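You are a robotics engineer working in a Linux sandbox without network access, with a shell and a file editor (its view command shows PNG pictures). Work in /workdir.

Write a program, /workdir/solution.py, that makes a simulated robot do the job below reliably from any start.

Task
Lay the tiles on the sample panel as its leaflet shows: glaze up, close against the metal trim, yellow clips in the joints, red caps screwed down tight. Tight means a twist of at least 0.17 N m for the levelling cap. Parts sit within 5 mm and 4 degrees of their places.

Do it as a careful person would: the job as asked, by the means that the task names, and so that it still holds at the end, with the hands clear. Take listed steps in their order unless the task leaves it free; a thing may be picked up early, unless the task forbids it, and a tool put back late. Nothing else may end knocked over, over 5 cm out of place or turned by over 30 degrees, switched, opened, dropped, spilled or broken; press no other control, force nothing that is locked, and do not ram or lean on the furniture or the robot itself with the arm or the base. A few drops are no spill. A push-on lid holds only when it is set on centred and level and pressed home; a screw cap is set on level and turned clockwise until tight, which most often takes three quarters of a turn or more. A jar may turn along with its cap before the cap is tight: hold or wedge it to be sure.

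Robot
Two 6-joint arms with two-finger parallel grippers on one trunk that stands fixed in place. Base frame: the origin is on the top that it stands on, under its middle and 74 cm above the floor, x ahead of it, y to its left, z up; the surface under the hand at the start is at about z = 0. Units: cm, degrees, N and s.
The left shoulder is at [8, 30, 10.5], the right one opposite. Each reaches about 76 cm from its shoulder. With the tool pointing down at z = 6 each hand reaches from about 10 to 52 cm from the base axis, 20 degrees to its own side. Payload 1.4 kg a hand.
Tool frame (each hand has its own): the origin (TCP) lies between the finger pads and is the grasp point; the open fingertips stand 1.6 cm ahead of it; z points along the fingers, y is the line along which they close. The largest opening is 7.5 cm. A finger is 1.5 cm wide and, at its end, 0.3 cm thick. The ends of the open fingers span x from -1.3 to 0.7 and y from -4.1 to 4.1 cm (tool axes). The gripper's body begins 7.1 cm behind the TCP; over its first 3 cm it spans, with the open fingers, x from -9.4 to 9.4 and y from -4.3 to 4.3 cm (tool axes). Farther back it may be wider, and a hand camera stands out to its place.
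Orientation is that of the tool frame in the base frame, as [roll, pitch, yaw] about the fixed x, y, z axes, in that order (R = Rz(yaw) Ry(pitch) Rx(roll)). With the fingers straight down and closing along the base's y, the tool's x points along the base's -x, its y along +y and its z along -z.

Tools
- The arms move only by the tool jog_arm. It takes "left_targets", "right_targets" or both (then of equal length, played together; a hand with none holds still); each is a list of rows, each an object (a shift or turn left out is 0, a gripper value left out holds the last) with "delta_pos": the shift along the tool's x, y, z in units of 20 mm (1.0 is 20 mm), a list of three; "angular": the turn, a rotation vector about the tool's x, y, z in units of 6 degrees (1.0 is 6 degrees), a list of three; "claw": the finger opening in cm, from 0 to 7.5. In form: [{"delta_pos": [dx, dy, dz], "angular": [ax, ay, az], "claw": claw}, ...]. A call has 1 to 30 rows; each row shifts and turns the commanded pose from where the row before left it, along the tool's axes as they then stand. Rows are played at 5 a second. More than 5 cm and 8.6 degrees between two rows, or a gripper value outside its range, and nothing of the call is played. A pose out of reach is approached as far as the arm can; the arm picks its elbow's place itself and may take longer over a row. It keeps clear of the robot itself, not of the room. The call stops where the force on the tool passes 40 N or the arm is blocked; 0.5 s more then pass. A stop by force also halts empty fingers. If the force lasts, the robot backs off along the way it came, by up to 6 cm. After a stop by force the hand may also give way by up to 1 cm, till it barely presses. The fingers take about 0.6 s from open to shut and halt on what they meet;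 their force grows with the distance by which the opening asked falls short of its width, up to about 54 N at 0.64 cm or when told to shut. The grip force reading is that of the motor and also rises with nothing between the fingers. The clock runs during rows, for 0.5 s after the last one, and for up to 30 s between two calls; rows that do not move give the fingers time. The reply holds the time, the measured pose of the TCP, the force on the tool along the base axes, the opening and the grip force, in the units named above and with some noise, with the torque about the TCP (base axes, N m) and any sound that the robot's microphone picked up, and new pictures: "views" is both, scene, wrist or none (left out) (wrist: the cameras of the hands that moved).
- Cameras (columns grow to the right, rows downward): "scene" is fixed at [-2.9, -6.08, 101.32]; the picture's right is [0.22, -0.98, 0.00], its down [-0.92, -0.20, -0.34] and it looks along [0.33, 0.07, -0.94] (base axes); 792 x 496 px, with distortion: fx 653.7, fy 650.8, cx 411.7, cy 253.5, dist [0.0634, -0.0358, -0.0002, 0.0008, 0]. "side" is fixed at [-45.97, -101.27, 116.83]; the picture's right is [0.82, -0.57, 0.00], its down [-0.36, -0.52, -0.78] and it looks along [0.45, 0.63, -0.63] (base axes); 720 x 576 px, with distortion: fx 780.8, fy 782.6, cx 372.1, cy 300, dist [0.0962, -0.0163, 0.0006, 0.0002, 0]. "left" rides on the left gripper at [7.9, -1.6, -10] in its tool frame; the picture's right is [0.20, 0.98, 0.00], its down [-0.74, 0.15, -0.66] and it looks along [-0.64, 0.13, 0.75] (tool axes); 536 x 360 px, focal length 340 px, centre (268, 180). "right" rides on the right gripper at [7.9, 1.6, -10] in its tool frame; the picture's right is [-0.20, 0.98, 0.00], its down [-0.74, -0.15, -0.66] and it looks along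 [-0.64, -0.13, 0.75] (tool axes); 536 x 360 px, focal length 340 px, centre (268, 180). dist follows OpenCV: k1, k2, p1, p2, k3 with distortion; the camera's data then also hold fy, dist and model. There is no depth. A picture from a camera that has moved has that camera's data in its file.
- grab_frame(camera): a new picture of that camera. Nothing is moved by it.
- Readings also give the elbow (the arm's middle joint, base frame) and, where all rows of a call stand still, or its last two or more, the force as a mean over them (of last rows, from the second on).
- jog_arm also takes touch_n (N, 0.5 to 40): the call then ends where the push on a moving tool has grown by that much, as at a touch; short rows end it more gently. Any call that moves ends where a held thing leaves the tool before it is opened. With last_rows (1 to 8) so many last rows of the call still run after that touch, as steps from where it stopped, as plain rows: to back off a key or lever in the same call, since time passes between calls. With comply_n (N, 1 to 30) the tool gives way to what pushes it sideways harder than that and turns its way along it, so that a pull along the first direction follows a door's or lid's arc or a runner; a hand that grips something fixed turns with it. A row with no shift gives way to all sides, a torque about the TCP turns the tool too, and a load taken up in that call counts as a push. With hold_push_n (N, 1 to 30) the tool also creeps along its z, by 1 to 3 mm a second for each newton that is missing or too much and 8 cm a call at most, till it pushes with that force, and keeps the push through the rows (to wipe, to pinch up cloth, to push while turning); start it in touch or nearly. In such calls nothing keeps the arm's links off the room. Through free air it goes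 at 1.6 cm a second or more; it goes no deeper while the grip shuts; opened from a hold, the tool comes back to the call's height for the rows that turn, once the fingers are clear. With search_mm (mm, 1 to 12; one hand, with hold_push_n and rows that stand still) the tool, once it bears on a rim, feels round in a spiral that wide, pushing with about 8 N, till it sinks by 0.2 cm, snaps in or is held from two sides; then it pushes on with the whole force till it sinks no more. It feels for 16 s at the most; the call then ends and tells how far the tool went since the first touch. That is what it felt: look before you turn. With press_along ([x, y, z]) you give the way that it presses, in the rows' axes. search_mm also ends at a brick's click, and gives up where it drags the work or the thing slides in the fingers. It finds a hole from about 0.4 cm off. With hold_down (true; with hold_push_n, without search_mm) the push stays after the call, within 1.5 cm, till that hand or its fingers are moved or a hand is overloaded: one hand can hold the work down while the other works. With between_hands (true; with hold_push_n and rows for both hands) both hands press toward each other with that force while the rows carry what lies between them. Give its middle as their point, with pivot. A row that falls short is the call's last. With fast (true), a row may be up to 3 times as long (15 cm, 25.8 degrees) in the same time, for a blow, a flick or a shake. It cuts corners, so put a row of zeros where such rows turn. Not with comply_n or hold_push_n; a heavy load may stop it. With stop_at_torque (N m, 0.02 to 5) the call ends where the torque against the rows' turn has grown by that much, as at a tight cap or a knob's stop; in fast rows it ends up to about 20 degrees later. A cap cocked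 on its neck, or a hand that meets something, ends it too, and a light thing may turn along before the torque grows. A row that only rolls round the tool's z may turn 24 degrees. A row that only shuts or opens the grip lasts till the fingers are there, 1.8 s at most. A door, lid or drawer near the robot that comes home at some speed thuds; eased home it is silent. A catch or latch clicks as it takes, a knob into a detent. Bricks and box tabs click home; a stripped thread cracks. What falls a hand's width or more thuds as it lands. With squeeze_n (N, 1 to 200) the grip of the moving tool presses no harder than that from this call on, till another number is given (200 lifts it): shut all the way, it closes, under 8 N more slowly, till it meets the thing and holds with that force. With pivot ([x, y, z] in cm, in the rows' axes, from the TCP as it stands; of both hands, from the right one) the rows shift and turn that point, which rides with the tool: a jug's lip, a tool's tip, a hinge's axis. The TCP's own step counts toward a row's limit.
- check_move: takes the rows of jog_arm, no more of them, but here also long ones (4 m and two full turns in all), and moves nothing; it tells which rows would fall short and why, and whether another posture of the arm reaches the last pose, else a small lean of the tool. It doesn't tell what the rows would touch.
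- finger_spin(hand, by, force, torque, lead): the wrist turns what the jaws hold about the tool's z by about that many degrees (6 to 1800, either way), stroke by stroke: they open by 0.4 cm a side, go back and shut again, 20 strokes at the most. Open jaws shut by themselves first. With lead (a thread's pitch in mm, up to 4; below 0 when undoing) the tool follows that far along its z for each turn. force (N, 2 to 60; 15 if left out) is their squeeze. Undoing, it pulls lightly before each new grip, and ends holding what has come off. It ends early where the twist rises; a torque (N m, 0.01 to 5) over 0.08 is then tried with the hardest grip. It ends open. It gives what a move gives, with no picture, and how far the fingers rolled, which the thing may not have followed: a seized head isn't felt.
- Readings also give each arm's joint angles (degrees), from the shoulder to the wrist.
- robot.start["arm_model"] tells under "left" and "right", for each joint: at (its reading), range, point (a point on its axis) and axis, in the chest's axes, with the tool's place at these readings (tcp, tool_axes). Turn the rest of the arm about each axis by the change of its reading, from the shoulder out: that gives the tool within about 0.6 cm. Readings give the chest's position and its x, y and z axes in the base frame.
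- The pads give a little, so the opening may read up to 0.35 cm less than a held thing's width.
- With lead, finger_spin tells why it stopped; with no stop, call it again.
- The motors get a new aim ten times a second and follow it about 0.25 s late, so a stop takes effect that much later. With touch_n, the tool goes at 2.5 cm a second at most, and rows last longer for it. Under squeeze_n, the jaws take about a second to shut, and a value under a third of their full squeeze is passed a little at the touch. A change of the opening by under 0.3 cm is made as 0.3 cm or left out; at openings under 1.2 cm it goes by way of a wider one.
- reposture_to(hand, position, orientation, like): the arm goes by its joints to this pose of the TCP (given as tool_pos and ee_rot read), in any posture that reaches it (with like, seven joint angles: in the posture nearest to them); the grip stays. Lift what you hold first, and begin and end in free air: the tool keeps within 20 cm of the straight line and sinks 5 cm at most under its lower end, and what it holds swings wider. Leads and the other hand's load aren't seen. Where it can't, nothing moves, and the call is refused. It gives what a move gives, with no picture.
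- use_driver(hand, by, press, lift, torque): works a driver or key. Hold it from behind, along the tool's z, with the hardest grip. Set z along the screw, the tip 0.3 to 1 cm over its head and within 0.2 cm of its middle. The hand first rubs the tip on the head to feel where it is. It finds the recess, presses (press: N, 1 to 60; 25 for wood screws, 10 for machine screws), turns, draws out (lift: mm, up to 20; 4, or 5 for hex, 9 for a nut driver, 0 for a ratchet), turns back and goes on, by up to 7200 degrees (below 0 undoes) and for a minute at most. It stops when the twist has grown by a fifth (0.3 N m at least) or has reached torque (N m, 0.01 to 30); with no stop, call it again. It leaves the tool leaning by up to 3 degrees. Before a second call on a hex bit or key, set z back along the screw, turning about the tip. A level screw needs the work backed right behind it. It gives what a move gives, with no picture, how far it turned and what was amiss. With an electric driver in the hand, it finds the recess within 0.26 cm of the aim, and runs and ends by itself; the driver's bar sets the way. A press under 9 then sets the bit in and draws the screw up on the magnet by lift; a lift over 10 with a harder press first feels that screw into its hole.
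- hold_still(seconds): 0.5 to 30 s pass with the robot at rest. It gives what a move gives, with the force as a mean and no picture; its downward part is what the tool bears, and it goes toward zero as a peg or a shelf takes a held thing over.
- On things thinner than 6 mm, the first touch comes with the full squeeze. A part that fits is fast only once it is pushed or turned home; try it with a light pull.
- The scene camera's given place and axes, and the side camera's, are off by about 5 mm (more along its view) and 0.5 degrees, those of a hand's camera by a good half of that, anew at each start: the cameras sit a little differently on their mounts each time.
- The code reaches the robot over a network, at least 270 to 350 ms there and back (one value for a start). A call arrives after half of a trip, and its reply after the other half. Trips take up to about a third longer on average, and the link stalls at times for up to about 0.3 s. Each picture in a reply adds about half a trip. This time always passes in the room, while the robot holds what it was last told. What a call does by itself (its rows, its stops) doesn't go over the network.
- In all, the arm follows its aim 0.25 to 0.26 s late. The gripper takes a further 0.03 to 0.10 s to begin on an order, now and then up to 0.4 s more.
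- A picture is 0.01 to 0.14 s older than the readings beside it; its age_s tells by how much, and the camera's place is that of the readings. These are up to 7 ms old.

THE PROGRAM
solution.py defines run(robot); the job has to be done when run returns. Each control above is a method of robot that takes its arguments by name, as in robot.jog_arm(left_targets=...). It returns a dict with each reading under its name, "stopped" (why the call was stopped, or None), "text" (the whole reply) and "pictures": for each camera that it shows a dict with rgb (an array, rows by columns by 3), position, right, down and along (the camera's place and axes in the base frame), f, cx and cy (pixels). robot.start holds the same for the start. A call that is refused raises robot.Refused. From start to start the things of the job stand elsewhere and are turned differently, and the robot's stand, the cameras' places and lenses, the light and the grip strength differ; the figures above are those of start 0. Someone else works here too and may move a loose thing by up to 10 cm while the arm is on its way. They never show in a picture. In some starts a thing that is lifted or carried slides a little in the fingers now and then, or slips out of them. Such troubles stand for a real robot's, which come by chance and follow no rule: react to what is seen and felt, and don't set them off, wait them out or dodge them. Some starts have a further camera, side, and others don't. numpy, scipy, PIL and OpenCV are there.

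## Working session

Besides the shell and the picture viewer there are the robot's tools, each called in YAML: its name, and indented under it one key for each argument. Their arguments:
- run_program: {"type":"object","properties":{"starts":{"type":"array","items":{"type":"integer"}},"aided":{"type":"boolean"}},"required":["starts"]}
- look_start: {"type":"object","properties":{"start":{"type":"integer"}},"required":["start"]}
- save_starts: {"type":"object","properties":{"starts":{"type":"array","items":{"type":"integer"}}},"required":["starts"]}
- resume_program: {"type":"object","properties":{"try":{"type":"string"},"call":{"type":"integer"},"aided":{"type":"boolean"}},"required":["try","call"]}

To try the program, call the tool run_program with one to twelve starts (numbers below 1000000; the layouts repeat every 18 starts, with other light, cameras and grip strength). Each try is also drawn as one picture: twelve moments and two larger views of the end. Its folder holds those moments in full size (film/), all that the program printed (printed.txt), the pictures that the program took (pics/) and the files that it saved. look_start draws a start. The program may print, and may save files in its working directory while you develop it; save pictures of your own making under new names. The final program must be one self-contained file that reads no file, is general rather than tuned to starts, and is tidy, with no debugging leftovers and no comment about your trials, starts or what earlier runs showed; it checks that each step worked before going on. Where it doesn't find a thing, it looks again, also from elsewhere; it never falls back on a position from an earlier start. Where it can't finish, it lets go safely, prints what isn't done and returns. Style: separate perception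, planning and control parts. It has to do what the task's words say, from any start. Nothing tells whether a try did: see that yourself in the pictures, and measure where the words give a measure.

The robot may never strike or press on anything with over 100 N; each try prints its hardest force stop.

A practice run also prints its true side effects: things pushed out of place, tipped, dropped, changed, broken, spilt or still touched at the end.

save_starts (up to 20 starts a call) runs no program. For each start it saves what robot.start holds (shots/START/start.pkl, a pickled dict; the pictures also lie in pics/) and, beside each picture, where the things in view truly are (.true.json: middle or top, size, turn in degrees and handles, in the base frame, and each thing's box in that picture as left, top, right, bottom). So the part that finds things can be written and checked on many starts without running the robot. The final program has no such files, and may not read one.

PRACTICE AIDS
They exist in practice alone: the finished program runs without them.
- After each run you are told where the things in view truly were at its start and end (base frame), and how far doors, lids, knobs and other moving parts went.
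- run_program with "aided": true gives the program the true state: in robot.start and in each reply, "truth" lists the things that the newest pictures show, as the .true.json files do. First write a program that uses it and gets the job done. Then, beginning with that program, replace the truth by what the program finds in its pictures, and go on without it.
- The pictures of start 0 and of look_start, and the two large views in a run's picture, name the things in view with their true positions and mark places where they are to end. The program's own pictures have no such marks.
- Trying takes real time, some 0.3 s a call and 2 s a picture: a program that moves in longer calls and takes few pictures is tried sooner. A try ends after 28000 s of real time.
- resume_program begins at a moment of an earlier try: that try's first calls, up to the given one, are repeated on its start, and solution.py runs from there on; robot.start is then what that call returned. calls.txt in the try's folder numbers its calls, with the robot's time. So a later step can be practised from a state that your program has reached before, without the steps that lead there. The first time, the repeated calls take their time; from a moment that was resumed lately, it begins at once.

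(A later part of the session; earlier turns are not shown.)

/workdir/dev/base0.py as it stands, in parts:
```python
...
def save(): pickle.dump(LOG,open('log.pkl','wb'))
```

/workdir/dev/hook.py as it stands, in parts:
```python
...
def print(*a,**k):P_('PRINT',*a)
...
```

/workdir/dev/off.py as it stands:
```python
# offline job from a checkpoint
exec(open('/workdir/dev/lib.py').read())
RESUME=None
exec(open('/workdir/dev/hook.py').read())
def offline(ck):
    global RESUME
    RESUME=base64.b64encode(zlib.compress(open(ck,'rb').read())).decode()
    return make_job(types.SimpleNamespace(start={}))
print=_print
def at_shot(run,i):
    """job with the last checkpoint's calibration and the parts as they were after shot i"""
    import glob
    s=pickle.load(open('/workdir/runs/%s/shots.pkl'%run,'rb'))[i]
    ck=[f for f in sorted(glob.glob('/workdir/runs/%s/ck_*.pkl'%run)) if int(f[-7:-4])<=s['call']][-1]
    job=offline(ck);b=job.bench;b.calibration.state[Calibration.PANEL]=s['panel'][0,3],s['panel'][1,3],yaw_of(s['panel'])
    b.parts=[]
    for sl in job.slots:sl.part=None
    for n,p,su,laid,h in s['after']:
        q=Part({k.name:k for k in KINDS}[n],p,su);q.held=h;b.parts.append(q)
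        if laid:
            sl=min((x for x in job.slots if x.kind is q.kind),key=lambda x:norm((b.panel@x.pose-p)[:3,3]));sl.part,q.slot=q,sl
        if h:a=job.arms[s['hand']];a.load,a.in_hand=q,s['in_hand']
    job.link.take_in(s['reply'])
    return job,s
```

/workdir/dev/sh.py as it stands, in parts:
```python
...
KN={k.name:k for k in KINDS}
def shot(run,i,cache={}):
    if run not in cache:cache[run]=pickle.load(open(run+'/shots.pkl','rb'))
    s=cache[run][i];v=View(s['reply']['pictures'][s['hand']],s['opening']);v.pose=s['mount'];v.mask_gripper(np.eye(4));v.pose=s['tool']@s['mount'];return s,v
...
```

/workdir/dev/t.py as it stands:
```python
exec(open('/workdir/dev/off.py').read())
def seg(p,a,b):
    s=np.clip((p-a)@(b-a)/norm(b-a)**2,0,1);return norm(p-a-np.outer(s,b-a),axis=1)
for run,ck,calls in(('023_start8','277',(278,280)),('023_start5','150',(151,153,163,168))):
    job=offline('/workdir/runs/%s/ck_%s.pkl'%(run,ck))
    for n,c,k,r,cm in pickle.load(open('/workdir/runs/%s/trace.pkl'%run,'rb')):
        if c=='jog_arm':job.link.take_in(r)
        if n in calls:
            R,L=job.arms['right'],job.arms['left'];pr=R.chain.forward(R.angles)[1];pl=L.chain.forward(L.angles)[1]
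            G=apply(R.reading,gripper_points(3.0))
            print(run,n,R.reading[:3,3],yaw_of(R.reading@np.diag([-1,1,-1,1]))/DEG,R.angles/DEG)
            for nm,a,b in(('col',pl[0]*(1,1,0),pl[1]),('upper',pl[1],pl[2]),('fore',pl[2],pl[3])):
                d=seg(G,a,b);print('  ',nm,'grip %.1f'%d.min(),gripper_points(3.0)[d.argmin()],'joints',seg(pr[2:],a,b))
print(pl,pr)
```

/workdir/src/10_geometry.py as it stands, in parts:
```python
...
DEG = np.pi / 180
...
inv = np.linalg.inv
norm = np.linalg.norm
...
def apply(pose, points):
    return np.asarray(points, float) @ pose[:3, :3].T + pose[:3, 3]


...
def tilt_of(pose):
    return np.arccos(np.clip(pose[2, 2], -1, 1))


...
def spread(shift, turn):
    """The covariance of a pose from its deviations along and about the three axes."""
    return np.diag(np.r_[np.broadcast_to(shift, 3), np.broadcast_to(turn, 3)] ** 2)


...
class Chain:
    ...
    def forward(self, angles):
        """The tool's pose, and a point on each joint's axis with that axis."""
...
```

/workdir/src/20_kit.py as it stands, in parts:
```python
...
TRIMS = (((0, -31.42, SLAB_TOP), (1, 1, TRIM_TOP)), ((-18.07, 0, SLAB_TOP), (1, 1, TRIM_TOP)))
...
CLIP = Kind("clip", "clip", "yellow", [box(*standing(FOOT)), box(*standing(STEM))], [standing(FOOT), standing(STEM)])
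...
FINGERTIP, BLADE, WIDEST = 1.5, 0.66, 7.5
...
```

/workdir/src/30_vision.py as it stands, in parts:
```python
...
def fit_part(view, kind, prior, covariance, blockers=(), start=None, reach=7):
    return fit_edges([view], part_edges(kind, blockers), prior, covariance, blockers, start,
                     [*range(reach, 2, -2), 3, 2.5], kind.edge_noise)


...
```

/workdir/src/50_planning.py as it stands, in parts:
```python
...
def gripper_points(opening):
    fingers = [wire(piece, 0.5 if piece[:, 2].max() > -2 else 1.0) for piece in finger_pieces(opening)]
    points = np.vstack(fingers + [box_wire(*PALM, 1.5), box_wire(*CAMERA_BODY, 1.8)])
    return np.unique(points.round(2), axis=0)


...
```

```bash
cd /workdir && for r in "3 291" "6 522" "10 458"; do set -- $r; grep "^\[$2 .*look#" runs/023_start$1/log.txt | cut -c1-40; done; cat dev/sh.py | head -40; sed -n 1,75p src/35_finders.py
```

```text
[291 567] look#64 l panel 174/180 corr [
[522 1110] look#96 l panel 47/52 corr [0
[458 918] look#92 l panel 19/30 REJ corr
# sh.py run cols scale i j k...   (overlay of believed state; t = truth)
import sys
exec(open('/workdir/dev/lib.py').read())
KN={k.name:k for k in KINDS}
def shot(run,i,cache={}):
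    if run not in cache:cache[run]=pickle.load(open(run+'/shots.pkl','rb'))
    s=cache[run][i];v=View(s['reply']['pictures'][s['hand']],s['opening']);v.pose=s['mount'];v.mask_gripper(np.eye(4));v.pose=s['tool']@s['mount'];return s,v
if __name__=='__main__' and sys.argv[0].endswith('sh.py'):
    run,cols,sc=sys.argv[1],int(sys.argv[2]),float(sys.argv[3]);ims=[]
    for a in sys.argv[4:]:
        s,v=shot(run,int(a.rstrip('r')));items=[]
        if not a.endswith('r'):
            items=[(panel_edges,s['panel']),(finger_edges,s['tool'])]
            for n,p,sure,laid,held in s.get('after',s['parts']):
                if held:p=s['tool']@s['in_hand']
                if (apply(inv(v.pose),p[:3,3])[2]>6) and (sure or held):items.append((part_edges(KN[n]),p))
        im=overlay(v,items,sc);cv2.putText(im,a,(5,20),0,.7,(0,0,255),2);ims.append(im)
    tiled(ims,cols)
# ======================================================================================
# Perception: finding things without a close guess
# ======================================================================================

def camera_mount(views):
    """Where a hand's camera sits in the tool's frame, from its views of the fingers.
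    The views' pose is the camera's nominal place."""
    start = search_edges(views[-1], finger_edges, np.eye(4), step_grid(*[(0.8, 0.08)] * 3, None, None, None), span=2)
    fit = fit_edges(views, finger_edges, np.eye(4), spread(0.25, 0.25 * DEG), start=start,
                    reaches=(5, 4, 3, 2, 2), noise=0.6)
    return inv(fit.pose) @ views[-1].pose if fit.share > 0.6 else None


def search_panel(view, pose, covered):
    """The panel's pose in a hand's view when the guess is centimetres and degrees off. The
    ribs' vanishing point gives their direction, and their pattern the place across them."""
    camera, light = inv(pose) @ view.pose, view.channel("bright")
    rays = view.rays(view.pixel_grid()) @ view.pose[:3, :3]

    def on_ribs():
        ways = rays @ camera[:3, :3].T
        spots = camera[:3, 3] + ways * (RIB_TOP - camera[2, 3]) / np.minimum(ways[..., 2:], -1e-3)
        return ((spots[..., :2] > (-17.2, -33)) & (spots[..., :2] < (-1, 2))).all(2) & (view.free > 0) & ~covered

    smooth = cv2.GaussianBlur(light, (0, 0), 1)
    across, down = cv2.Sobel(smooth, cv2.CV_32F, 1, 0) / 8, cv2.Sobel(smooth, cv2.CV_32F, 0, 1) / 8
    xx, xy, yy = (cv2.GaussianBlur(image, (0, 0), 2.5) for image in (across * across, across * down, down * down))
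    lined = on_ribs() & (np.hypot(xx - yy, 2 * xy) > np.maximum(1e-4, 0.8 * (xx + yy)))
    if lined.sum() < 1500:
        return None
    slant = 0.5 * np.arctan2(2 * xy, xx - yy)[lined]
    planes = unit(np.cross(rays[lined], np.c_[-np.sin(slant), np.cos(slant), 0 * slant]))
    direction = camera[0, :3]
    for width in (0.1, 0.07, 0.04, 0.02, 0.02, 0.01, 0.01):
        weights = 1 / (1 + (planes @ direction / width) ** 2) ** 2
        least = np.linalg.eigh((planes * weights[:, None]).T @ planes)[1][:, 0]
        direction = least * np.sign(least @ direction)
    pivot = apply(camera, 12.7 * EZ)
    camera = turn_about(pivot, turn_onto(camera[:3, :3] @ direction, EX)) @ camera

    def bearing_bin(y, depth):
        return np.clip((np.arctan2(y, depth) + 1.6) * 1000, 0, 3199).astype(int)

    ribbed = on_ribs()
    ways = rays[ribbed] @ camera[:3, :3].T
    bins = bearing_bin(ways[:, 1], -ways[:, 2])
    counts = gaussian_filter1d(np.bincount(bins, minlength=3200).astype(float), 1.5)
    profile = gaussian_filter1d(np.bincount(bins, light[ribbed], 3200), 1.5) / np.maximum(counts, 1e-6)
    lines = np.r_[RIBS, np.add.outer(LANES, (-0.7, 0, 0.7)).ravel()] + np.array([0, -0.5, 0.5])[:, None] * RIB_PITCH
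    shifts = step_grid(None, (3.2, 0.08), (1.6, 0.12), None, None, None)[:, :3]
    choices = []
    for roll in np.arange(-7, 7.1, 0.5) * DEG:
        turned = turn_about(pivot, rotation(roll * EX)) @ camera
        eyes = (turned[:3, 3] + shifts)[:, None, None]
        bins = np.clip(bearing_bin(lines - eyes[..., 1], eyes[..., 2] - RIB_TOP) - round(roll * 1000), 0, 3199)
        seen, rises = (counts[bins] > 3).all(1), profile[bins[:, :1]] - profile[bins[:, 1:]]
        score = ((np.clip(rises.min(1), -0.1, 0.1) * seen)[:, :len(RIBS)].sum(1)
                 - (np.clip(np.abs(rises).sum(1), 0, 0.1) * seen)[:, len(RIBS):].sum(1))
        choices.append((score.max(), shifted(turned, shifts[score.argmax()])))
    return view.pose @ inv(max(choices, key=lambda choice: choice[0])[1])


def slide_scores(view, pose, slides, blockers):
    """How well the ribs' ends and the rims across the ribs show with the panel slid along its ribs."""
    light, eye, score = view.channel("bright"), view.pose[:3, 3], np.zeros(len(slides))
    for end, inward in zip(RIB_ENDS, (0.25, -0.25)):
        inside_out, beside = end + np.array([inward, -inward]), np.array([0, -0.5, 0.5]) * RIB_PITCH
        points = np.stack(np.broadcast_arrays(inside_out[:, None, None], RIBS + beside[:, None], RIB_TOP), -1)
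        pixels = view.project(apply(pose, points + slides[:, None, None, None, None] * EX))
        values = sample(light, pixels)
        ridges = np.clip((values[:, :, :1] - values[:, :, 1:]).min(2), 0, 0.1)
        shown = (sample(view.free, pixels) > 0.99).all((1, 2)) & ~hidden(eye, apply(pose, points[0, 0]), blockers)
        score += 10 * ((ridges[:, 0] - ridges[:, 1]) * shown).sum(1)
    rims = apply(pose, CROSS_RIMS[~hidden(eye, apply(pose, CROSS_RIMS + (-0.02, 0, 0.02)), blockers)])
    if len(rims):
```

```bash
cd /workdir && python dev/mt.py 2 1.4 023_start3:64 023_start6:96 023_start10:92 023_start1:37 && python -c "
from PIL import Image;print(Image.open('/workdir/dev/m.png').size)"
```

```text
(1500, 1008)
```

View /workdir/dev/m.png

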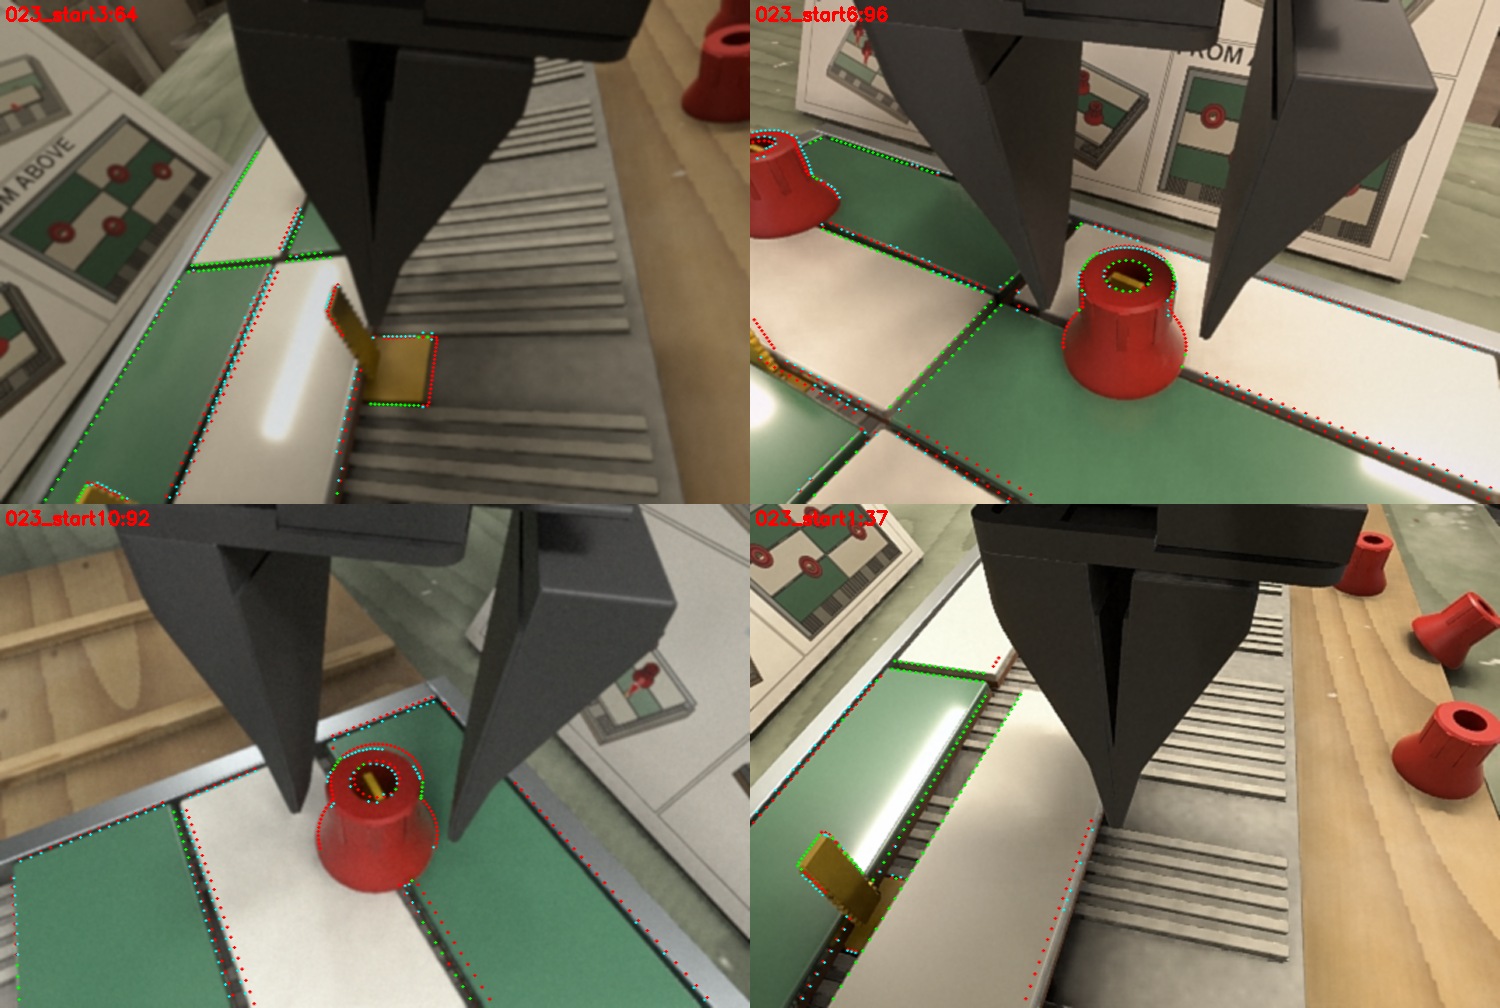

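```bash
cd /workdir && sed -n 85,330p src/30_vision.py
```

```text
        rays = self.rays(self.pixel_grid()) @ tool[:3, :3]
        self.free[np.arctan2(-rays[..., 0], rays[..., 2]) > 58 * DEG] = 0

    def around(self, point, radius):
        """The piece of this view that holds a ball; None if the ball is out of the picture."""
        pixels = self.project(point + box((-radius,) * 3, (radius,) * 3))
        left, top = np.clip(pixels.min(0), 0, None).astype(int)
        right, bottom = np.minimum(pixels.max(0), self.free.shape[::-1]).astype(int)
        if min(right - left, bottom - top) < 8:
            return None
        piece = copy.copy(self)
        piece.rgb, piece.log, piece.free = (image[top:bottom, left:right] for image in (self.rgb, self.log, self.free))
        piece.channels = {name: image[top:bottom, left:right] for name, image in self.channels.items()}
        piece.centre = self.centre - (left, top)
        return piece

    def shows(self, points):
        return sample(self.free, self.project(points)) > 0.99


def hidden(eye, points, boxes):
    """Which points lie behind or in one of the boxes, each a pose with two corners."""
    behind = np.zeros(len(points), bool)
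    for pose, low, high in boxes:
        back = inv(pose)
        start = apply(back, eye)
        way = apply(back, points) - start
        way[np.abs(way) < 1e-9] = 1e-9
        first, second = (np.asarray(low) - start) / way, (np.asarray(high) - start) / way
        enter, leave = np.minimum(first, second).max(1), np.maximum(first, second).min(1)
        behind |= (enter < leave) & (enter < 0.998) & (leave > 0)
    return behind


def outline(view, pose, pieces, spacing=4.0):
    """Points on the outline of a body made of convex pieces, with the body to their left."""
    pixels = [view.project(apply(pose, piece)) for piece in pieces]
    hulls = [cv2.convexHull(p.astype(np.float32), clockwise=True, returnPoints=False).ravel() for p in pixels]
    points, directions = [], []
    for i, (piece, seen, hull) in enumerate(zip(pieces, pixels, hulls)):
        following = np.roll(hull, -1)
        ends = np.r_[0, np.cumsum(norm(seen[following] - seen[hull], axis=1))]
        marks = np.arange(spacing / 2, ends[-1], max(spacing, ends[-1] / 200))
        side = np.searchsorted(ends, marks) - 1
        share = ((marks - ends[side]) / (ends[side + 1] - ends[side]))[:, None]
        first, second = piece[hull[side]], piece[following[side]]
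        here = first + share * (second - first)
        way = unit(seen[following[side]] - seen[hull[side]])
        outside = view.project(apply(pose, here)) + 1.5 * way[:, ::-1] * (-1, 1)
        keep = np.ones(len(here), bool)
        for j, (other, other_hull) in enumerate(zip(pixels, hulls)):
            if j != i:
                corners = other[other_hull]
                way, offsets = np.roll(corners, -1, 0) - corners, outside[:, None] - corners
                keep &= (offsets[..., 0] * way[:, 1] - offsets[..., 1] * way[:, 0]).min(1) < 0
        points.append(here[keep])
        directions.append(unit(second - first)[keep])
    return np.vstack(points), np.vstack(directions)


def edge_axes(view, points, directions):
    """The pixels of points on edges, with the edges' tangents and their normals to the left."""
    pixels = view.project(points)
    tangent = unit(view.project(points + 0.01 * directions) - pixels)
    return pixels, tangent, tangent[:, ::-1] * (1, -1)


def find_edges(view, points, directions, cue, reach):
    """Seeks an edge across each point, within reach pixels. The cue's channel rises to the
    left of the direction; "any" takes every change of colour. Gives which points could be
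    looked at, which of them have an edge, the edges' pixels, and their normals."""
    pixels, tangent, normal = edge_axes(view, points, directions)
    offsets = np.arange(-np.ceil(reach) - 1.5, np.ceil(reach) + 1.6, 0.5)
    grid = (pixels[:, None, None] + offsets[:, None, None] * normal[:, None, None]
            + np.array([-1.2, 0, 1.2])[:, None] * tangent[:, None, None])
    free = (sample(view.free, grid) > 0.99).all(2)
    free = free[:, 2:] & free[:, :-2]
    offsets = offsets[1:-1]
    looked = free[:, np.abs(offsets) <= 1.5].all(1)
    colours = sample(view.rgb, grid).mean(2)
    change = norm(colours[:, 2:] - colours[:, :-2], axis=2)
    if cue == "any":
        strength, least = change / (colours[:, 1:-1].mean(2) + 8), 0.035
    else:
        profile = sample(view.channel(cue), grid).mean(2)
        strength, least = profile[:, 2:] - profile[:, :-2], 0.08 if cue in ("yellow", "red") else 0.018
    strength = strength * free
    rows, last = np.arange(len(points)), len(offsets) - 2
    best = np.clip((strength * np.exp(-0.5 * (offsets / reach) ** 2)).argmax(1), 1, last)
    found = looked & (strength[rows, best] > least)
    if cue in ("bright", "white", "green"):
        level = colours[..., 1] - colours[..., 0] if cue == "green" else np.exp(profile)
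        change = level[:, 2:] - level[:, :-2]
    for _ in range(3):
        before, here, after = (change[rows, best + k] for k in (-1, 0, 1))
        best = np.clip(best + (after > np.maximum(here, before)) - (before > np.maximum(here, after)), 1, last)
    before, here, after = (change[rows, best + k] for k in (-1, 0, 1))
    found &= (here >= before) & (here >= after) & free[rows, best]
    distance = offsets[best] + np.clip(0.25 * (before - after) / np.minimum(before - 2 * here + after, -1e-9), -1, 1)
    return looked, found, pixels + distance[:, None] * normal, normal


class Fit:
    """A fitted pose with its covariance, and how many of the edges looked for agree with it."""

    def __init__(self, pose, covariance, agreed, looked):
        self.pose, self.covariance, self.agreed, self.looked = pose, covariance, agreed, looked
        self.share, self.merit = agreed / max(looked, 1), 3 * agreed - 2 * looked


def fit_edges(views, edges, prior, covariance, blockers=(), start=None, reaches=(6, 4, 3, 2, 2), noise=1.0):
    """Fits a body's pose to the views. edges(view, pose) lists its (points, directions, cue)."""
    pose = prior if start is None else start
    stiffness = information = inv(covariance)
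    agreed = looked = 0
    for reach in reaches:
        matches, looked = [], 0
        for view in views:
            for points, directions, cue in edges(view, pose):
                placed = apply(pose, points)
                keep = view.shows(placed) & ~hidden(view.pose[:3, 3], placed, blockers)
                if keep.any():
                    seen, found, pixels, normals = find_edges(
                        view, placed[keep], directions[keep] @ pose[:3, :3].T, cue, reach)
                    matches.append((view, points[keep][found], pixels[found], normals[found]))
                    looked += seen.sum()
        for _ in range(3):
            information, pull, agreed = stiffness.copy(), stiffness @ step_between(pose, prior), 0
            for view, points, pixels, normals in matches:
                placed = apply(pose, points)
                here = view.project(placed)
                errors = ((pixels - here) * normals).sum(1)
                slope = np.stack([((view.project(placed + 1e-3 * axis) - here) * normals).sum(1) / 1e-3
                                  for axis in np.eye(3)], 1)
                jacobian = np.hstack([slope, np.cross(placed - pose[:3, 3], slope)])
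                weights = 1 / (1 + (errors / (0.35 * max(reach, 2 * noise))) ** 2) ** 1.5 / noise ** 2
                information += jacobian.T @ (jacobian * weights[:, None])
                pull += jacobian.T @ (weights * errors)
                agreed += (np.abs(errors) < 0.9 * max(1.0, noise)).sum()
            pose = nudged(pose, np.linalg.solve(information, pull))
    return Fit(pose, inv(information), int(agreed), int(looked))


def step_grid(*ranges):
    """All steps whose six components come from these (largest, spacing) pairs; None keeps one at 0."""
    values = [np.arange(-round(r[0] / r[1]), round(r[0] / r[1]) + 1) * r[1] if r else [0.0] for r in ranges]
    return np.stack(np.meshgrid(*values), -1).reshape(-1, 6)


def search_edges(view, edges, pose, steps, blockers=(), span=2.5):
    """The pose, one of these steps away, with the most contrast across the body's edges."""
    score = -1e-3 * norm(steps, axis=1)
    for points, directions, cue in edges(view, pose):
        placed = apply(pose, points)
        keep = ~hidden(view.pose[:3, 3], placed, blockers)
        if cue == "any" or not keep.any():
            continue
        normal = edge_axes(view, placed[keep], directions[keep] @ pose[:3, :3].T)[2]
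        pixels = view.project(placed[keep] + steps[:, None, :3] + np.cross(steps[:, None, 3:], placed[keep] - pose[:3, 3]))
        inner, outer = pixels + span * normal, pixels - span * normal
        contrast = np.clip(sample(view.channel(cue), inner) - sample(view.channel(cue), outer), -0.1, 0.3)
        score += (contrast * (sample(view.free, inner) * sample(view.free, outer) > 0.99)).sum(1)
    return nudged(pose, steps[score.argmax()])


def joined(segments):
    points, directions = zip(*(along(*segment) for segment in segments))
    return np.vstack(points), np.vstack(directions)


def circle_edge(radius, height, count):
    points = ring(radius, height, count)
    return points, unit(np.cross(EZ, points * (1, 1, 0)))


def rib_segments():
    half = RIB_WIDTH / 2
    for y in RIBS:
        yield (-17.9, y - half, RIB_TOP), (-0.5, y - half, RIB_TOP), 14
        yield (-0.5, y + half, RIB_TOP), (-17.9, y + half, RIB_TOP), 14
        yield (RIB_ENDS[0], y + 0.1, RIB_TOP), (RIB_ENDS[0], y - 0.1, RIB_TOP), 1
        yield (RIB_ENDS[1], y - 0.1, RIB_TOP), (RIB_ENDS[1], y + 0.1, RIB_TOP), 1


RIB_EDGES = joined(rib_segments())
RIM_EDGES = joined([
    ((0, -0.5, TRIM_TOP), (0, -31, TRIM_TOP), 40), ((1, 0.5, TRIM_TOP), (1, -31, TRIM_TOP), 40),
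    ((-0.5, 0, TRIM_TOP), (-17.6, 0, TRIM_TOP), 25), ((0.5, 1, TRIM_TOP), (-17.6, 1, TRIM_TOP), 25),
    ((PANEL_LOW[0], 0.5, SLAB_TOP), (PANEL_LOW[0], -31.3, SLAB_TOP), 40),
    ((-18.2, PANEL_LOW[1], SLAB_TOP), (0.5, PANEL_LOW[1], SLAB_TOP), 25),
    ((-18.07, 0.2, TRIM_TOP), (-18.07, 0.8, TRIM_TOP), 2), ((0.2, -31.42, TRIM_TOP), (0.8, -31.42, TRIM_TOP), 2)])
CROSS_RIMS = joined([((x, -0.5, z), (x, -31, z), 40) for x, z in (
    (0, TRIM_TOP), (1, TRIM_TOP), (0, SLAB_TOP), (PANEL_LOW[0], SLAB_TOP), (PANEL_LOW[0], BOARD_TOP))])[0]


def panel_edges(view, pose):
    points, directions = RIB_EDGES
    placed = apply(pose, points)
    pixels, _, normal = edge_axes(view, placed, directions @ pose[:3, :3].T)
    across = view.project(placed + RIB_WIDTH * np.cross(EZ, directions) @ pose[:3, :3].T) - pixels
    wide = np.abs((across * normal).sum(1)) > 2.8
    return [(points[wide], directions[wide], "bright"), (*RIM_EDGES, "any")]


def tile_edges(view, pose, colour, blockers):
    """The rim of the glaze: on a side that the camera faces, where it meets the brown body."""
    eye, edges = view.pose[:3, 3], []
    corners = np.array([(1, -1, 0), (1, 1, 0), (-1, 1, 0), (-1, -1, 0)]) * TILE / 2
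    for first, second, count in zip(corners, np.roll(corners, -1, 0), (44, 16, 44, 16)):
        points, directions = along(first + 0.03 * (second - first), second + 0.03 * (first - second), count)
        outward = np.cross(directions[0], EZ)
        top, seam = points + TILE[2] * EZ - GLAZE_ROUNDING * outward, points + GLAZE_START * EZ
        facing = unit(apply(inv(pose), eye) - top) @ outward > (0.1 if colour == "green" else 0.45)
        open_side = ~hidden(eye, apply(pose, seam + 0.7 * outward), blockers) & facing
        edges.append((top[~open_side], directions[~open_side], colour))
        edges.append((seam[open_side], directions[open_side], "green"))
    return edges


def part_edges(kind, blockers=()):
    def edges(view, pose):
        if kind.shape == "tile":
            return tile_edges(view, pose, kind.colour, blockers)
        found = [(*outline(view, pose, kind.pieces, 3.0), kind.colour)]
        if kind is CAP and unit(view.pose[:3, 3] - apply(pose, CAP_HEIGHT * EZ)) @ pose[:3, 2] > 0.35:
            points, directions = circle_edge(BORE_RADIUS, CAP_HEIGHT, 20)
            found.append((points, -directions, "bright"))
        return found
    return edges


def fit_part(view, kind, prior, covariance, blockers=(), start=None, reach=7):
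    return fit_edges([view], part_edges(kind, blockers), prior, covariance, blockers, start,
                     [*range(reach, 2, -2), 3, 2.5], kind.edge_noise)


def finger_edges(view, _):
    segments = []
    for side in (1, -1):
        corners = (FINGER_OUTLINE + view.opening / 2 * EY) * (1, side, 1)
        for first, second, count, trim in zip(corners, corners[1:], (16, 6, 1, 10, 12), (0.08, 0.15, 0.3, 0.1, 0.1)):
            ends = first + trim * (second - first), second + trim * (first - second)
            segments.append((*ends[::side], count))
    return [(*joined(segments), "bright")]
```

```bash
cd /workdir && cat > dev/t_depth.py <<'E'
exec(open('/workdir/dev/lib.py').read())
import pickle,glob,sys
for run in sorted(glob.glob('/workdir/runs/%s_*'%sys.argv[1])):
    S=pickle.load(open(run+'/shots.pkl','rb'));o=[];prev=None
    for i,s in enumerate(S):
        if s['load'] and 'tile' in s['load']:
            g=inv(s['in_hand']);tips=apply(g,[(x,2.5,FINGERTIP) for x in(-.62,.65)])
            new=prev!=i-1;prev=i
            if new:
                g0=inv(s['in_hand0']);o.append('| %s%d'%(s['hand'][0],round(-np.arcsin(g0[2,0])/DEG)))
            o.append('%.2f'%tips[:,2].min())
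    print(run[-7:],' '.join(o[:26]))
E
python dev/t_depth.py 023; sed -n 120,230p src/35_finders.py | grep -n "^def " ; python - <<'E'
import pickle
s=pickle.load(open('/workdir/shots/0/start.pkl','rb'))
print(s['arm_model']['left']['range'])
E
```

```text
_start1 | l0 0.11 0.12 | r16 0.11 0.09 | l24 -0.08 -0.13 | l0 0.16 0.13 0.15 0.15 | l8 0.30 0.35 | r8 0.21 0.23
start10 | l0 0.17 0.20 | r8 0.03 0.02 | r24 0.18 0.18 0.21 | l8 -0.01 0.00 0.02 | l8 0.31 0.34 | r0 0.11 0.09
start13 | l0 0.05 0.07 | l8 0.02 -0.01 | l16 0.05 0.05 | l0 -0.00 -0.06 -0.11 -0.20 -0.21 | l0 0.06 0.32
start14 | l0 0.09 0.15 | r16 0.10 0.10 0.08 | l16 -0.07 -0.08 | l0 0.08 0.12
_start2 | l0 0.15 0.15 | r16 0.04 0.05 | l24 -0.21 -0.22 | l0 0.11 0.03 | l8 0.26 0.19 0.12 0.04 -0.05 -0.06 | l8 0.25 0.29
_start3 | l0 0.06 0.09 | r16 -0.01 0.00 | l24 -0.18 -0.20 -0.25 | l0 0.24 0.11 | l8 0.14 0.40 0.45
_start4 | l0 0.23 0.27 | r16 0.18 0.16 | l24 -0.35 -0.36 | l0 0.03 -0.08
_start5 | l0 0.03 0.03 | l32 -0.43 -0.42 | r16 0.13 0.15
_start6 | l0 0.20 0.22 | r16 -0.06 -0.05 | r24 0.08 0.03 | l8 0.06 0.08 | l0 0.24 0.28 | r0 0.02 0.03
_start7 | l0 0.15 0.17 | r16 0.21 0.21 | l24 -0.14 0.38 | l8 0.07 0.10 | l8 0.10 | l8 0.09 0.14 | r0 0.01 0.02
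_start8 | l8 0.03 0.13 | r8 0.11 0.09 | r16 0.08 -0.03 | l16 -0.07 -0.04 -0.05 -0.09 -0.14 -0.14 | l16 -0.03 0.03
_start9 | l0 0.13 0.13 | r16 0.07 0.06 | l24 0.12 0.27 | l8 0.12 0.18
11:def fit_blob(view, kind, patch, level, blockers):
79:def find_panel(view):
92:def find_tiles(view, kind, allowed):
[[-148.0, 173.0], [-88.0, 118.0], [0.0, 0.0], [2.0, 175.0], [-88.0, 88.0], [2.0, 178.0], [-118.0, 118.0]]
```

```bash
cd /workdir && cat > dev/t_loc.py <<'E'
exec(open('/workdir/dev/sh.py').read().split("if __name__")[0])
import glob,re
rows=[]
for run in sorted(glob.glob('/workdir/runs/%s_*'%sys.argv[1])):
    last=None
    for l in open(run+'/log.txt'):
        m=re.search(r'look#(\d+)',l)
        if m:last=int(m[1])
        m=re.search(r'locate (clip|cap) .* (\d+)/(\d+) d .*true \[([^\]]*)\] (yaw )?(-?\d+)( tilt (\d+))?',l)
        if not m:continue
        s,v=shot(run,last);kind=KN[m[1]];tr=np.array(m[4].split(),float)
        cand=[(i,p) for i,(n,p,su,laid,h) in enumerate(s['after']) if n==kind.name and laid]
        i,p=min(cand,key=lambda c:norm(apply(inv(s['panel']),c[1][:3,3])[:2]-tr[:2]))
        bl=[(s['panel'],*t) for t in TRIMS]+[(q,lo-.04,hi+.04) for j,(n,q,su,laid,h) in enumerate(s['after']) if j!=i and laid for lo,hi in KN[n].boxes]
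        z=.02 if kind is CLIP else .6
        a=fit_part(v,kind,p,spread((.4,.3,z),np.array([.1,.1,5])*DEG),bl,reach=5)
        b=fit_part(v,kind,p,spread((.4,.3,max(z,.15)),np.array([4,4,5])*DEG),bl,reach=7)
        rows.append((m[1],run[-2:],last,int(m[2])/int(m[3]),a.share,b.share,b.merit-a.merit,tilt_of(b.pose)/DEG,int(m[8] or 0)))
for k in('clip','cap'):
    R=[r for r in rows if r[0]==k];A=np.array([r[3:] for r in R if r[8]<3]);print(k,len(R),'pct5/50/95',np.percentile(A,[2,50,98],axis=0).round(2).tolist())
    for r in R:
        if r[3]<.62 or r[8]>=3 or r[7]>3.5:print(r[:3],np.round(r[3:],2))
E
python dev/t_loc.py 023
```

```text
clip 70 pct5/50/95 [[0.56, 0.53, 0.59, -21.98, 0.6, 0.0], [0.75, 0.73, 0.81, 11.5, 2.1, 0.0], [0.96, 0.94, 0.98, 38.32, 5.45, 0.0]]
('clip', 't1', 28) [0.58 0.53 0.58 8.   2.08 0.  ]
('clip', 't1', 32) [ 0.81  0.77  0.83 13.    4.01  0.  ]
('clip', 't1', 59) [ 0.63  0.61  0.69 14.    4.98  0.  ]
('clip', 't1', 64) [ 0.57  0.57  0.66 15.    2.21  0.  ]
('clip', '10', 61) [0.82 0.85 0.89 8.   3.61 0.  ]
('clip', '10', 62) [ 0.62  0.58  0.73 22.    2.    0.  ]
('clip', '13', 32) [ 0.74  0.72  0.87 33.    3.55  0.  ]
('clip', '14', 32) [ 0.72  0.69  0.75 14.    3.61  0.  ]
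('clip', 't2', 33) [ 0.66  0.7   0.74 11.    4.96  0.  ]
('clip', 't2', 34) [ 0.56  0.67  0.64 -5.    2.9   0.  ]
('clip', 't3', 28) [ 0.73  0.73  0.88 36.    3.75  0.  ]
('clip', 't3', 63) [0.84 0.7  0.73 8.   4.98 0.  ]
('clip', 't3', 64) [ 0.52  0.55  0.76 35.    3.21  0.  ]
('clip', 't3', 71) [ 0.48  0.46  0.5  11.    9.32  6.  ]
('clip', 't4', 33) [ 0.67  0.66  0.78 29.    3.66  0.  ]
('clip', 't6', 52) [0.75 0.69 0.72 7.   3.5  0.  ]
('clip', 't6', 53) [ 0.56  0.53  0.75 37.    5.96  0.  ]
('clip', 't6', 57) [ 0.39  0.12  0.38 60.    2.95  8.  ]
('clip', 't6', 65) [ 0.62  0.65  0.85 30.    2.68  0.  ]
('clip', 't7', 35) [ 0.58  0.6   0.67 12.    0.79  0.  ]
('clip', 't7', 58) [ 0.57  0.56  0.53 -3.    2.81  0.  ]
('clip', 't8', 28) [  0.87   0.88   0.73 -37.     4.83   0.  ]
('clip', 't8', 29) [ 0.73  0.67  0.84 25.    5.7   0.  ]
('clip', 't8', 62) [ 0.59  0.53  0.78 39.    2.66  0.  ]
('clip', 't9', 28) [ 0.58  0.58  0.82 37.    2.12  0.  ]
cap 26 pct5/50/95 [[0.52, 0.53, 0.53, -33.6, 0.11, 0.0], [0.75, 0.74, 0.74, 1.5, 0.63, 0.0], [0.8, 0.8, 0.82, 44.96, 2.04, 1.16]]
('cap', 't1', 89) [0.45 0.1  0.18 5.   5.01 3.  ]
('cap', 't1', 91) [ 0.78  0.51  0.79 99.    3.6   3.  ]
('cap', 't1', 92) [ 0.59  0.63  0.77 45.    3.31  3.  ]
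('cap', 't1', 98) [ 0.5   0.08  0.13 14.    5.74  3.  ]
('cap', '10', 92) [ 0.55  0.6   0.56 -9.    0.64  0.  ]
('cap', 't6', 91) [  0.56   0.62   0.56 -16.     0.22   0.  ]
('cap', 't6', 96) [0.51 0.51 0.53 5.   1.16 0.  ]
('cap', 't6', 98) [ 0.57  0.56  0.69 38.    0.29  0.  ]
```

```bash
cd /workdir && sed -e 's/a=fit_part(v,kind,p,\(.*\),bl,reach=5)/a=fit_edges([v],part_edges(kind,bl),p,\1,bl,None,[5,3,3,2.5],1.9)/' -e 's/if r\[3\]<.62 or r\[8\]>=3 or r\[7\]>3.5/if r[4]<.76 or r[8]>=3/' dev/t_loc.py > dev/t.py && python dev/t.py 023; python - <<'E'
import pickle
for run in('023_start5','023_start8'):
  T=pickle.load(open('/workdir/runs/%s/trace.pkl'%run,'rb'));seen=set()
  for n,c,k,r,cm in T:
    for l in r['text'].split('\n'):
        if not l.startswith(('left_','right_','time','chest','left joints','right joints')) and l[:25] not in seen:
            seen.add(l[:25]);print(run,n,r.get('stopped'),'|',l[:330])
E
```

```text
clip 70 pct5/50/95 [[0.56, 0.61, 0.59, -48.62, 0.6, 0.0], [0.75, 0.86, 0.81, -9.0, 2.1, 0.0], [0.96, 1.0, 0.98, 22.98, 5.45, 0.0]]
('clip', 't1', 64) [  0.57   0.75   0.66 -15.     2.21   0.  ]
('clip', 't2', 34) [0.56 0.6  0.64 7.   2.9  0.  ]
('clip', 't3', 34) [ 0.74  0.74  0.86 18.    3.31  0.  ]
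('clip', 't3', 64) [ 0.52  0.63  0.76 21.    3.21  0.  ]
('clip', 't3', 71) [0.48 0.5  0.5  2.   9.32 6.  ]
('clip', 't6', 57) [ 0.39  0.17  0.38 48.    2.95  8.  ]
('clip', 't6', 65) [ 0.62  0.69  0.85 24.    2.68  0.  ]
('clip', 't7', 35) [0.58 0.62 0.67 9.   0.79 0.  ]
('clip', 't7', 58) [  0.57   0.6    0.53 -10.     2.81   0.  ]
('clip', 't9', 28) [ 0.58  0.75  0.82 10.    2.12  0.  ]
('clip', 't9', 33) [ 0.7   0.73  0.92 27.    1.92  0.  ]
cap 26 pct5/50/95 [[0.52, 0.67, 0.53, -73.98, 0.11, 0.0], [0.75, 0.8, 0.74, -26.0, 0.63, 0.0], [0.8, 0.88, 0.82, 0.38, 2.04, 1.16]]
('cap', 't1', 89) [  0.45   0.18   0.18 -14.     5.01   3.  ]
('cap', 't1', 91) [ 0.78  0.68  0.79 41.    3.6   3.  ]
('cap', 't1', 92) [ 0.59  0.7   0.77 24.    3.31  3.  ]
('cap', 't1', 98) [0.5  0.13 0.13 1.   5.74 3.  ]
('cap', '10', 92) [  0.55   0.69   0.56 -32.     0.64   0.  ]
('cap', 't6', 91) [  0.56   0.73   0.56 -46.     0.22   0.  ]
('cap', 't6', 96) [  0.51   0.66   0.53 -35.     1.16   0.  ]
('cap', 't6', 98) [  0.57   0.74   0.69 -11.     0.29   0.  ]
023_start5 3 None | taken
023_start5 120 None | right hand out of reach, approached as far as the arm can: row 8 (row 8: the arm would meet the other arm; short by 0.7 cm and 1.0 degrees)
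023_start8 3 None | taken
023_start8 280 None | right hand out of reach, approached as far as the arm can: row 6 (row 6: the arm would meet the other arm; short by 2.9 cm and 4.0 degrees)
023_start8 280 None | the right forearm leant on something, up to 5 N
```

```bash
cd /workdir && cat > dev/t.py <<'E'
exec(open('/workdir/dev/off.py').read())
job=offline('/workdir/runs/023_start8/ck_016.pkl');ch=job.planner.chains['left']
for q in ([62,-28,108,62,90,0],[62,0,130,30,90,0],[66,0,120,40,90,0],[70,-5,115,50,90,0],[75,0,110,55,90,0],[70,5,112,50,90,0]):
    t,j,_=ch.forward(np.array(q)*DEG);print(q,t[:3,3],'lean %.0f'%(np.arccos(-t[2,2])/DEG),'elbow',j[2],'wrist',j[3],j[5],'body',apply(t,gripper_points(7.5)).max(0),apply(t,gripper_points(7.5)).min(0))
print(ch.forward(ch.rest)[1])
E
python dev/t.py
```

```text
[62, -28, 108, 62, 90, 0] [17.25  8.78 22.34] lean 38 elbow [ 1.1  39.16 33.82] wrist [11.93 18.79 43.98] [15.1  12.84 35.36] body [24.28 23.81 36.08] [ 7.23  3.12 20.75]
[62, 0, 130, 30, 90, 0] [19.46  4.64  1.67] lean 20 elbow [ 6.92 28.22 36.91] wrist [17.54  8.25 25.76] [19.3   4.94 15.48] body [28.07 17.91 14.38] [10.37 -4.    0.04]
[66, 0, 120, 40, 90, 0] [18.3   2.31  5.77] lean 20 elbow [ 6.79 28.16 36.91] wrist [16.64  6.04 29.85] [18.17  2.62 19.58] body [26.71 15.79 18.48] [ 9.96 -6.13  4.13]
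[70, -5, 115, 50, 90, 0] [15.85  2.87  9.98] lean 20 elbow [ 5.87 30.27 36.81] wrist [14.45  6.71 34.06] [15.73  3.2  23.79] body [24.   16.49 22.69] [ 8.28 -5.32  8.35]
[75, 0, 110, 55, 90, 0] [13.49  1.93  9.82] lean 15 elbow [ 6.5  28.05 36.91] wrist [12.99  3.84 34.17] [13.72  1.1  23.6 ] body [21.5  14.87 22.01] [ 6.72 -6.71  8.2 ]
[70, 5, 112, 50, 90, 0] [16.23  1.82  6.63] lean 13 elbow [ 7.45 25.94 36.81] wrist [15.85  2.88 31.03] [16.69  0.56 20.37] body [24.78 14.37 18.58] [ 9.05 -7.46  5.02]
[[ 5.98 29.99  6.41]
 [ 7.98 29.97 10.5 ]
 [19.48 29.9  34.27]
 [44.69 29.74 34.86]
 [48.4  29.72 27.33]
 [44.33 29.73 23.93]]
```

View /workdir/runs/023_start8/film/05_447s.png

```text
The path /workdir/runs/023_start8/film/05_447s.png does not exist. Please provide a valid path.
```

```bash
cd /workdir && ls runs/023_start8/film runs/023_start8
```

```text
runs/023_start8:
calls.txt
ck_016.pkl
ck_049.pkl
ck_086.pkl
ck_120.pkl
ck_147.pkl
ck_187.pkl
ck_253.pkl
ck_277.pkl
film
film.png
log.txt
pics
printed.txt
shots.pkl
solution.py
trace.pkl

runs/023_start8/film:
00_0s.png
01_36s.png
02_62s.png
03_106s.png
04_152s.png
05_195s.png
06_280s.png
07_349s.png
08_460s.png
09_620s.png
10_675s.png
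11_757s.png
```

```bash
cd /workdir && cat > dev/t.py <<'E'
exec(open('/workdir/dev/off.py').read())
job=offline('/workdir/runs/023_start8/ck_016.pkl');ch=job.planner.chains['left']
for q in ([-62,-28,108,62,90,0],[-62,-12,108,70,90,0],[-62,-8,102,75,90,0],[-58,-5,98,76,90,0],[-55,-10,100,76,90,0]):
    t,j,_=ch.forward(np.array(q)*DEG);print(q,t[:3,3],'lean %.0f'%(np.arccos(-t[2,2])/DEG),'elbow',j[2],'body',apply(t,gripper_points(7.5)).max(0),apply(t,gripper_points(7.5)).min(0))
from PIL import Image
import glob
ims=[Image.open(glob.glob('/workdir/runs/%s/film/%s_*.png'%a)[0]).convert('RGB').resize((600,400)) for a in(('023_start8','08'),('023_start5','07'),('023_start13','02'),('023_start9','09'))]
m=Image.new('RGB',(1200,800))
for i,im in enumerate(ims):m.paste(im,(i%2*600,i//2*400))
m.save('/workdir/dev/m.png')
E
python dev/t.py
```

```text
[-62, -28, 108, 62, 90, 0] [17.26 51.19 22.34] lean 38 elbow [ 1.1  20.81 33.82] body [24.29 56.85 36.08] [ 7.24 36.16 20.75]
[-62, -12, 108, 70, 90, 0] [16.8  50.34 15.36] lean 14 elbow [ 4.35 26.91 36.33] body [25.89 59.86 27.43] [ 8.17 37.92 13.74]
[-62, -8, 102, 75, 90, 0] [16.99 50.69 16.5 ] lean 11 elbow [ 5.2  28.51 36.65] body [26.3  60.63 28.21] [ 8.62 38.75 14.9 ]
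[-58, -5, 98, 76, 90, 0] [19.1  50.97 17.09] lean 11 elbow [ 5.83 29.74 36.81] body [28.65 61.02 28.8 ] [10.12 39.25 15.49]
[-55, -10, 100, 76, 90, 0] [19.44 49.21 18.12] lean 14 elbow [ 4.5  27.87 36.51] body [28.89 58.91 30.2 ] [ 9.73 37.24 16.51]
```

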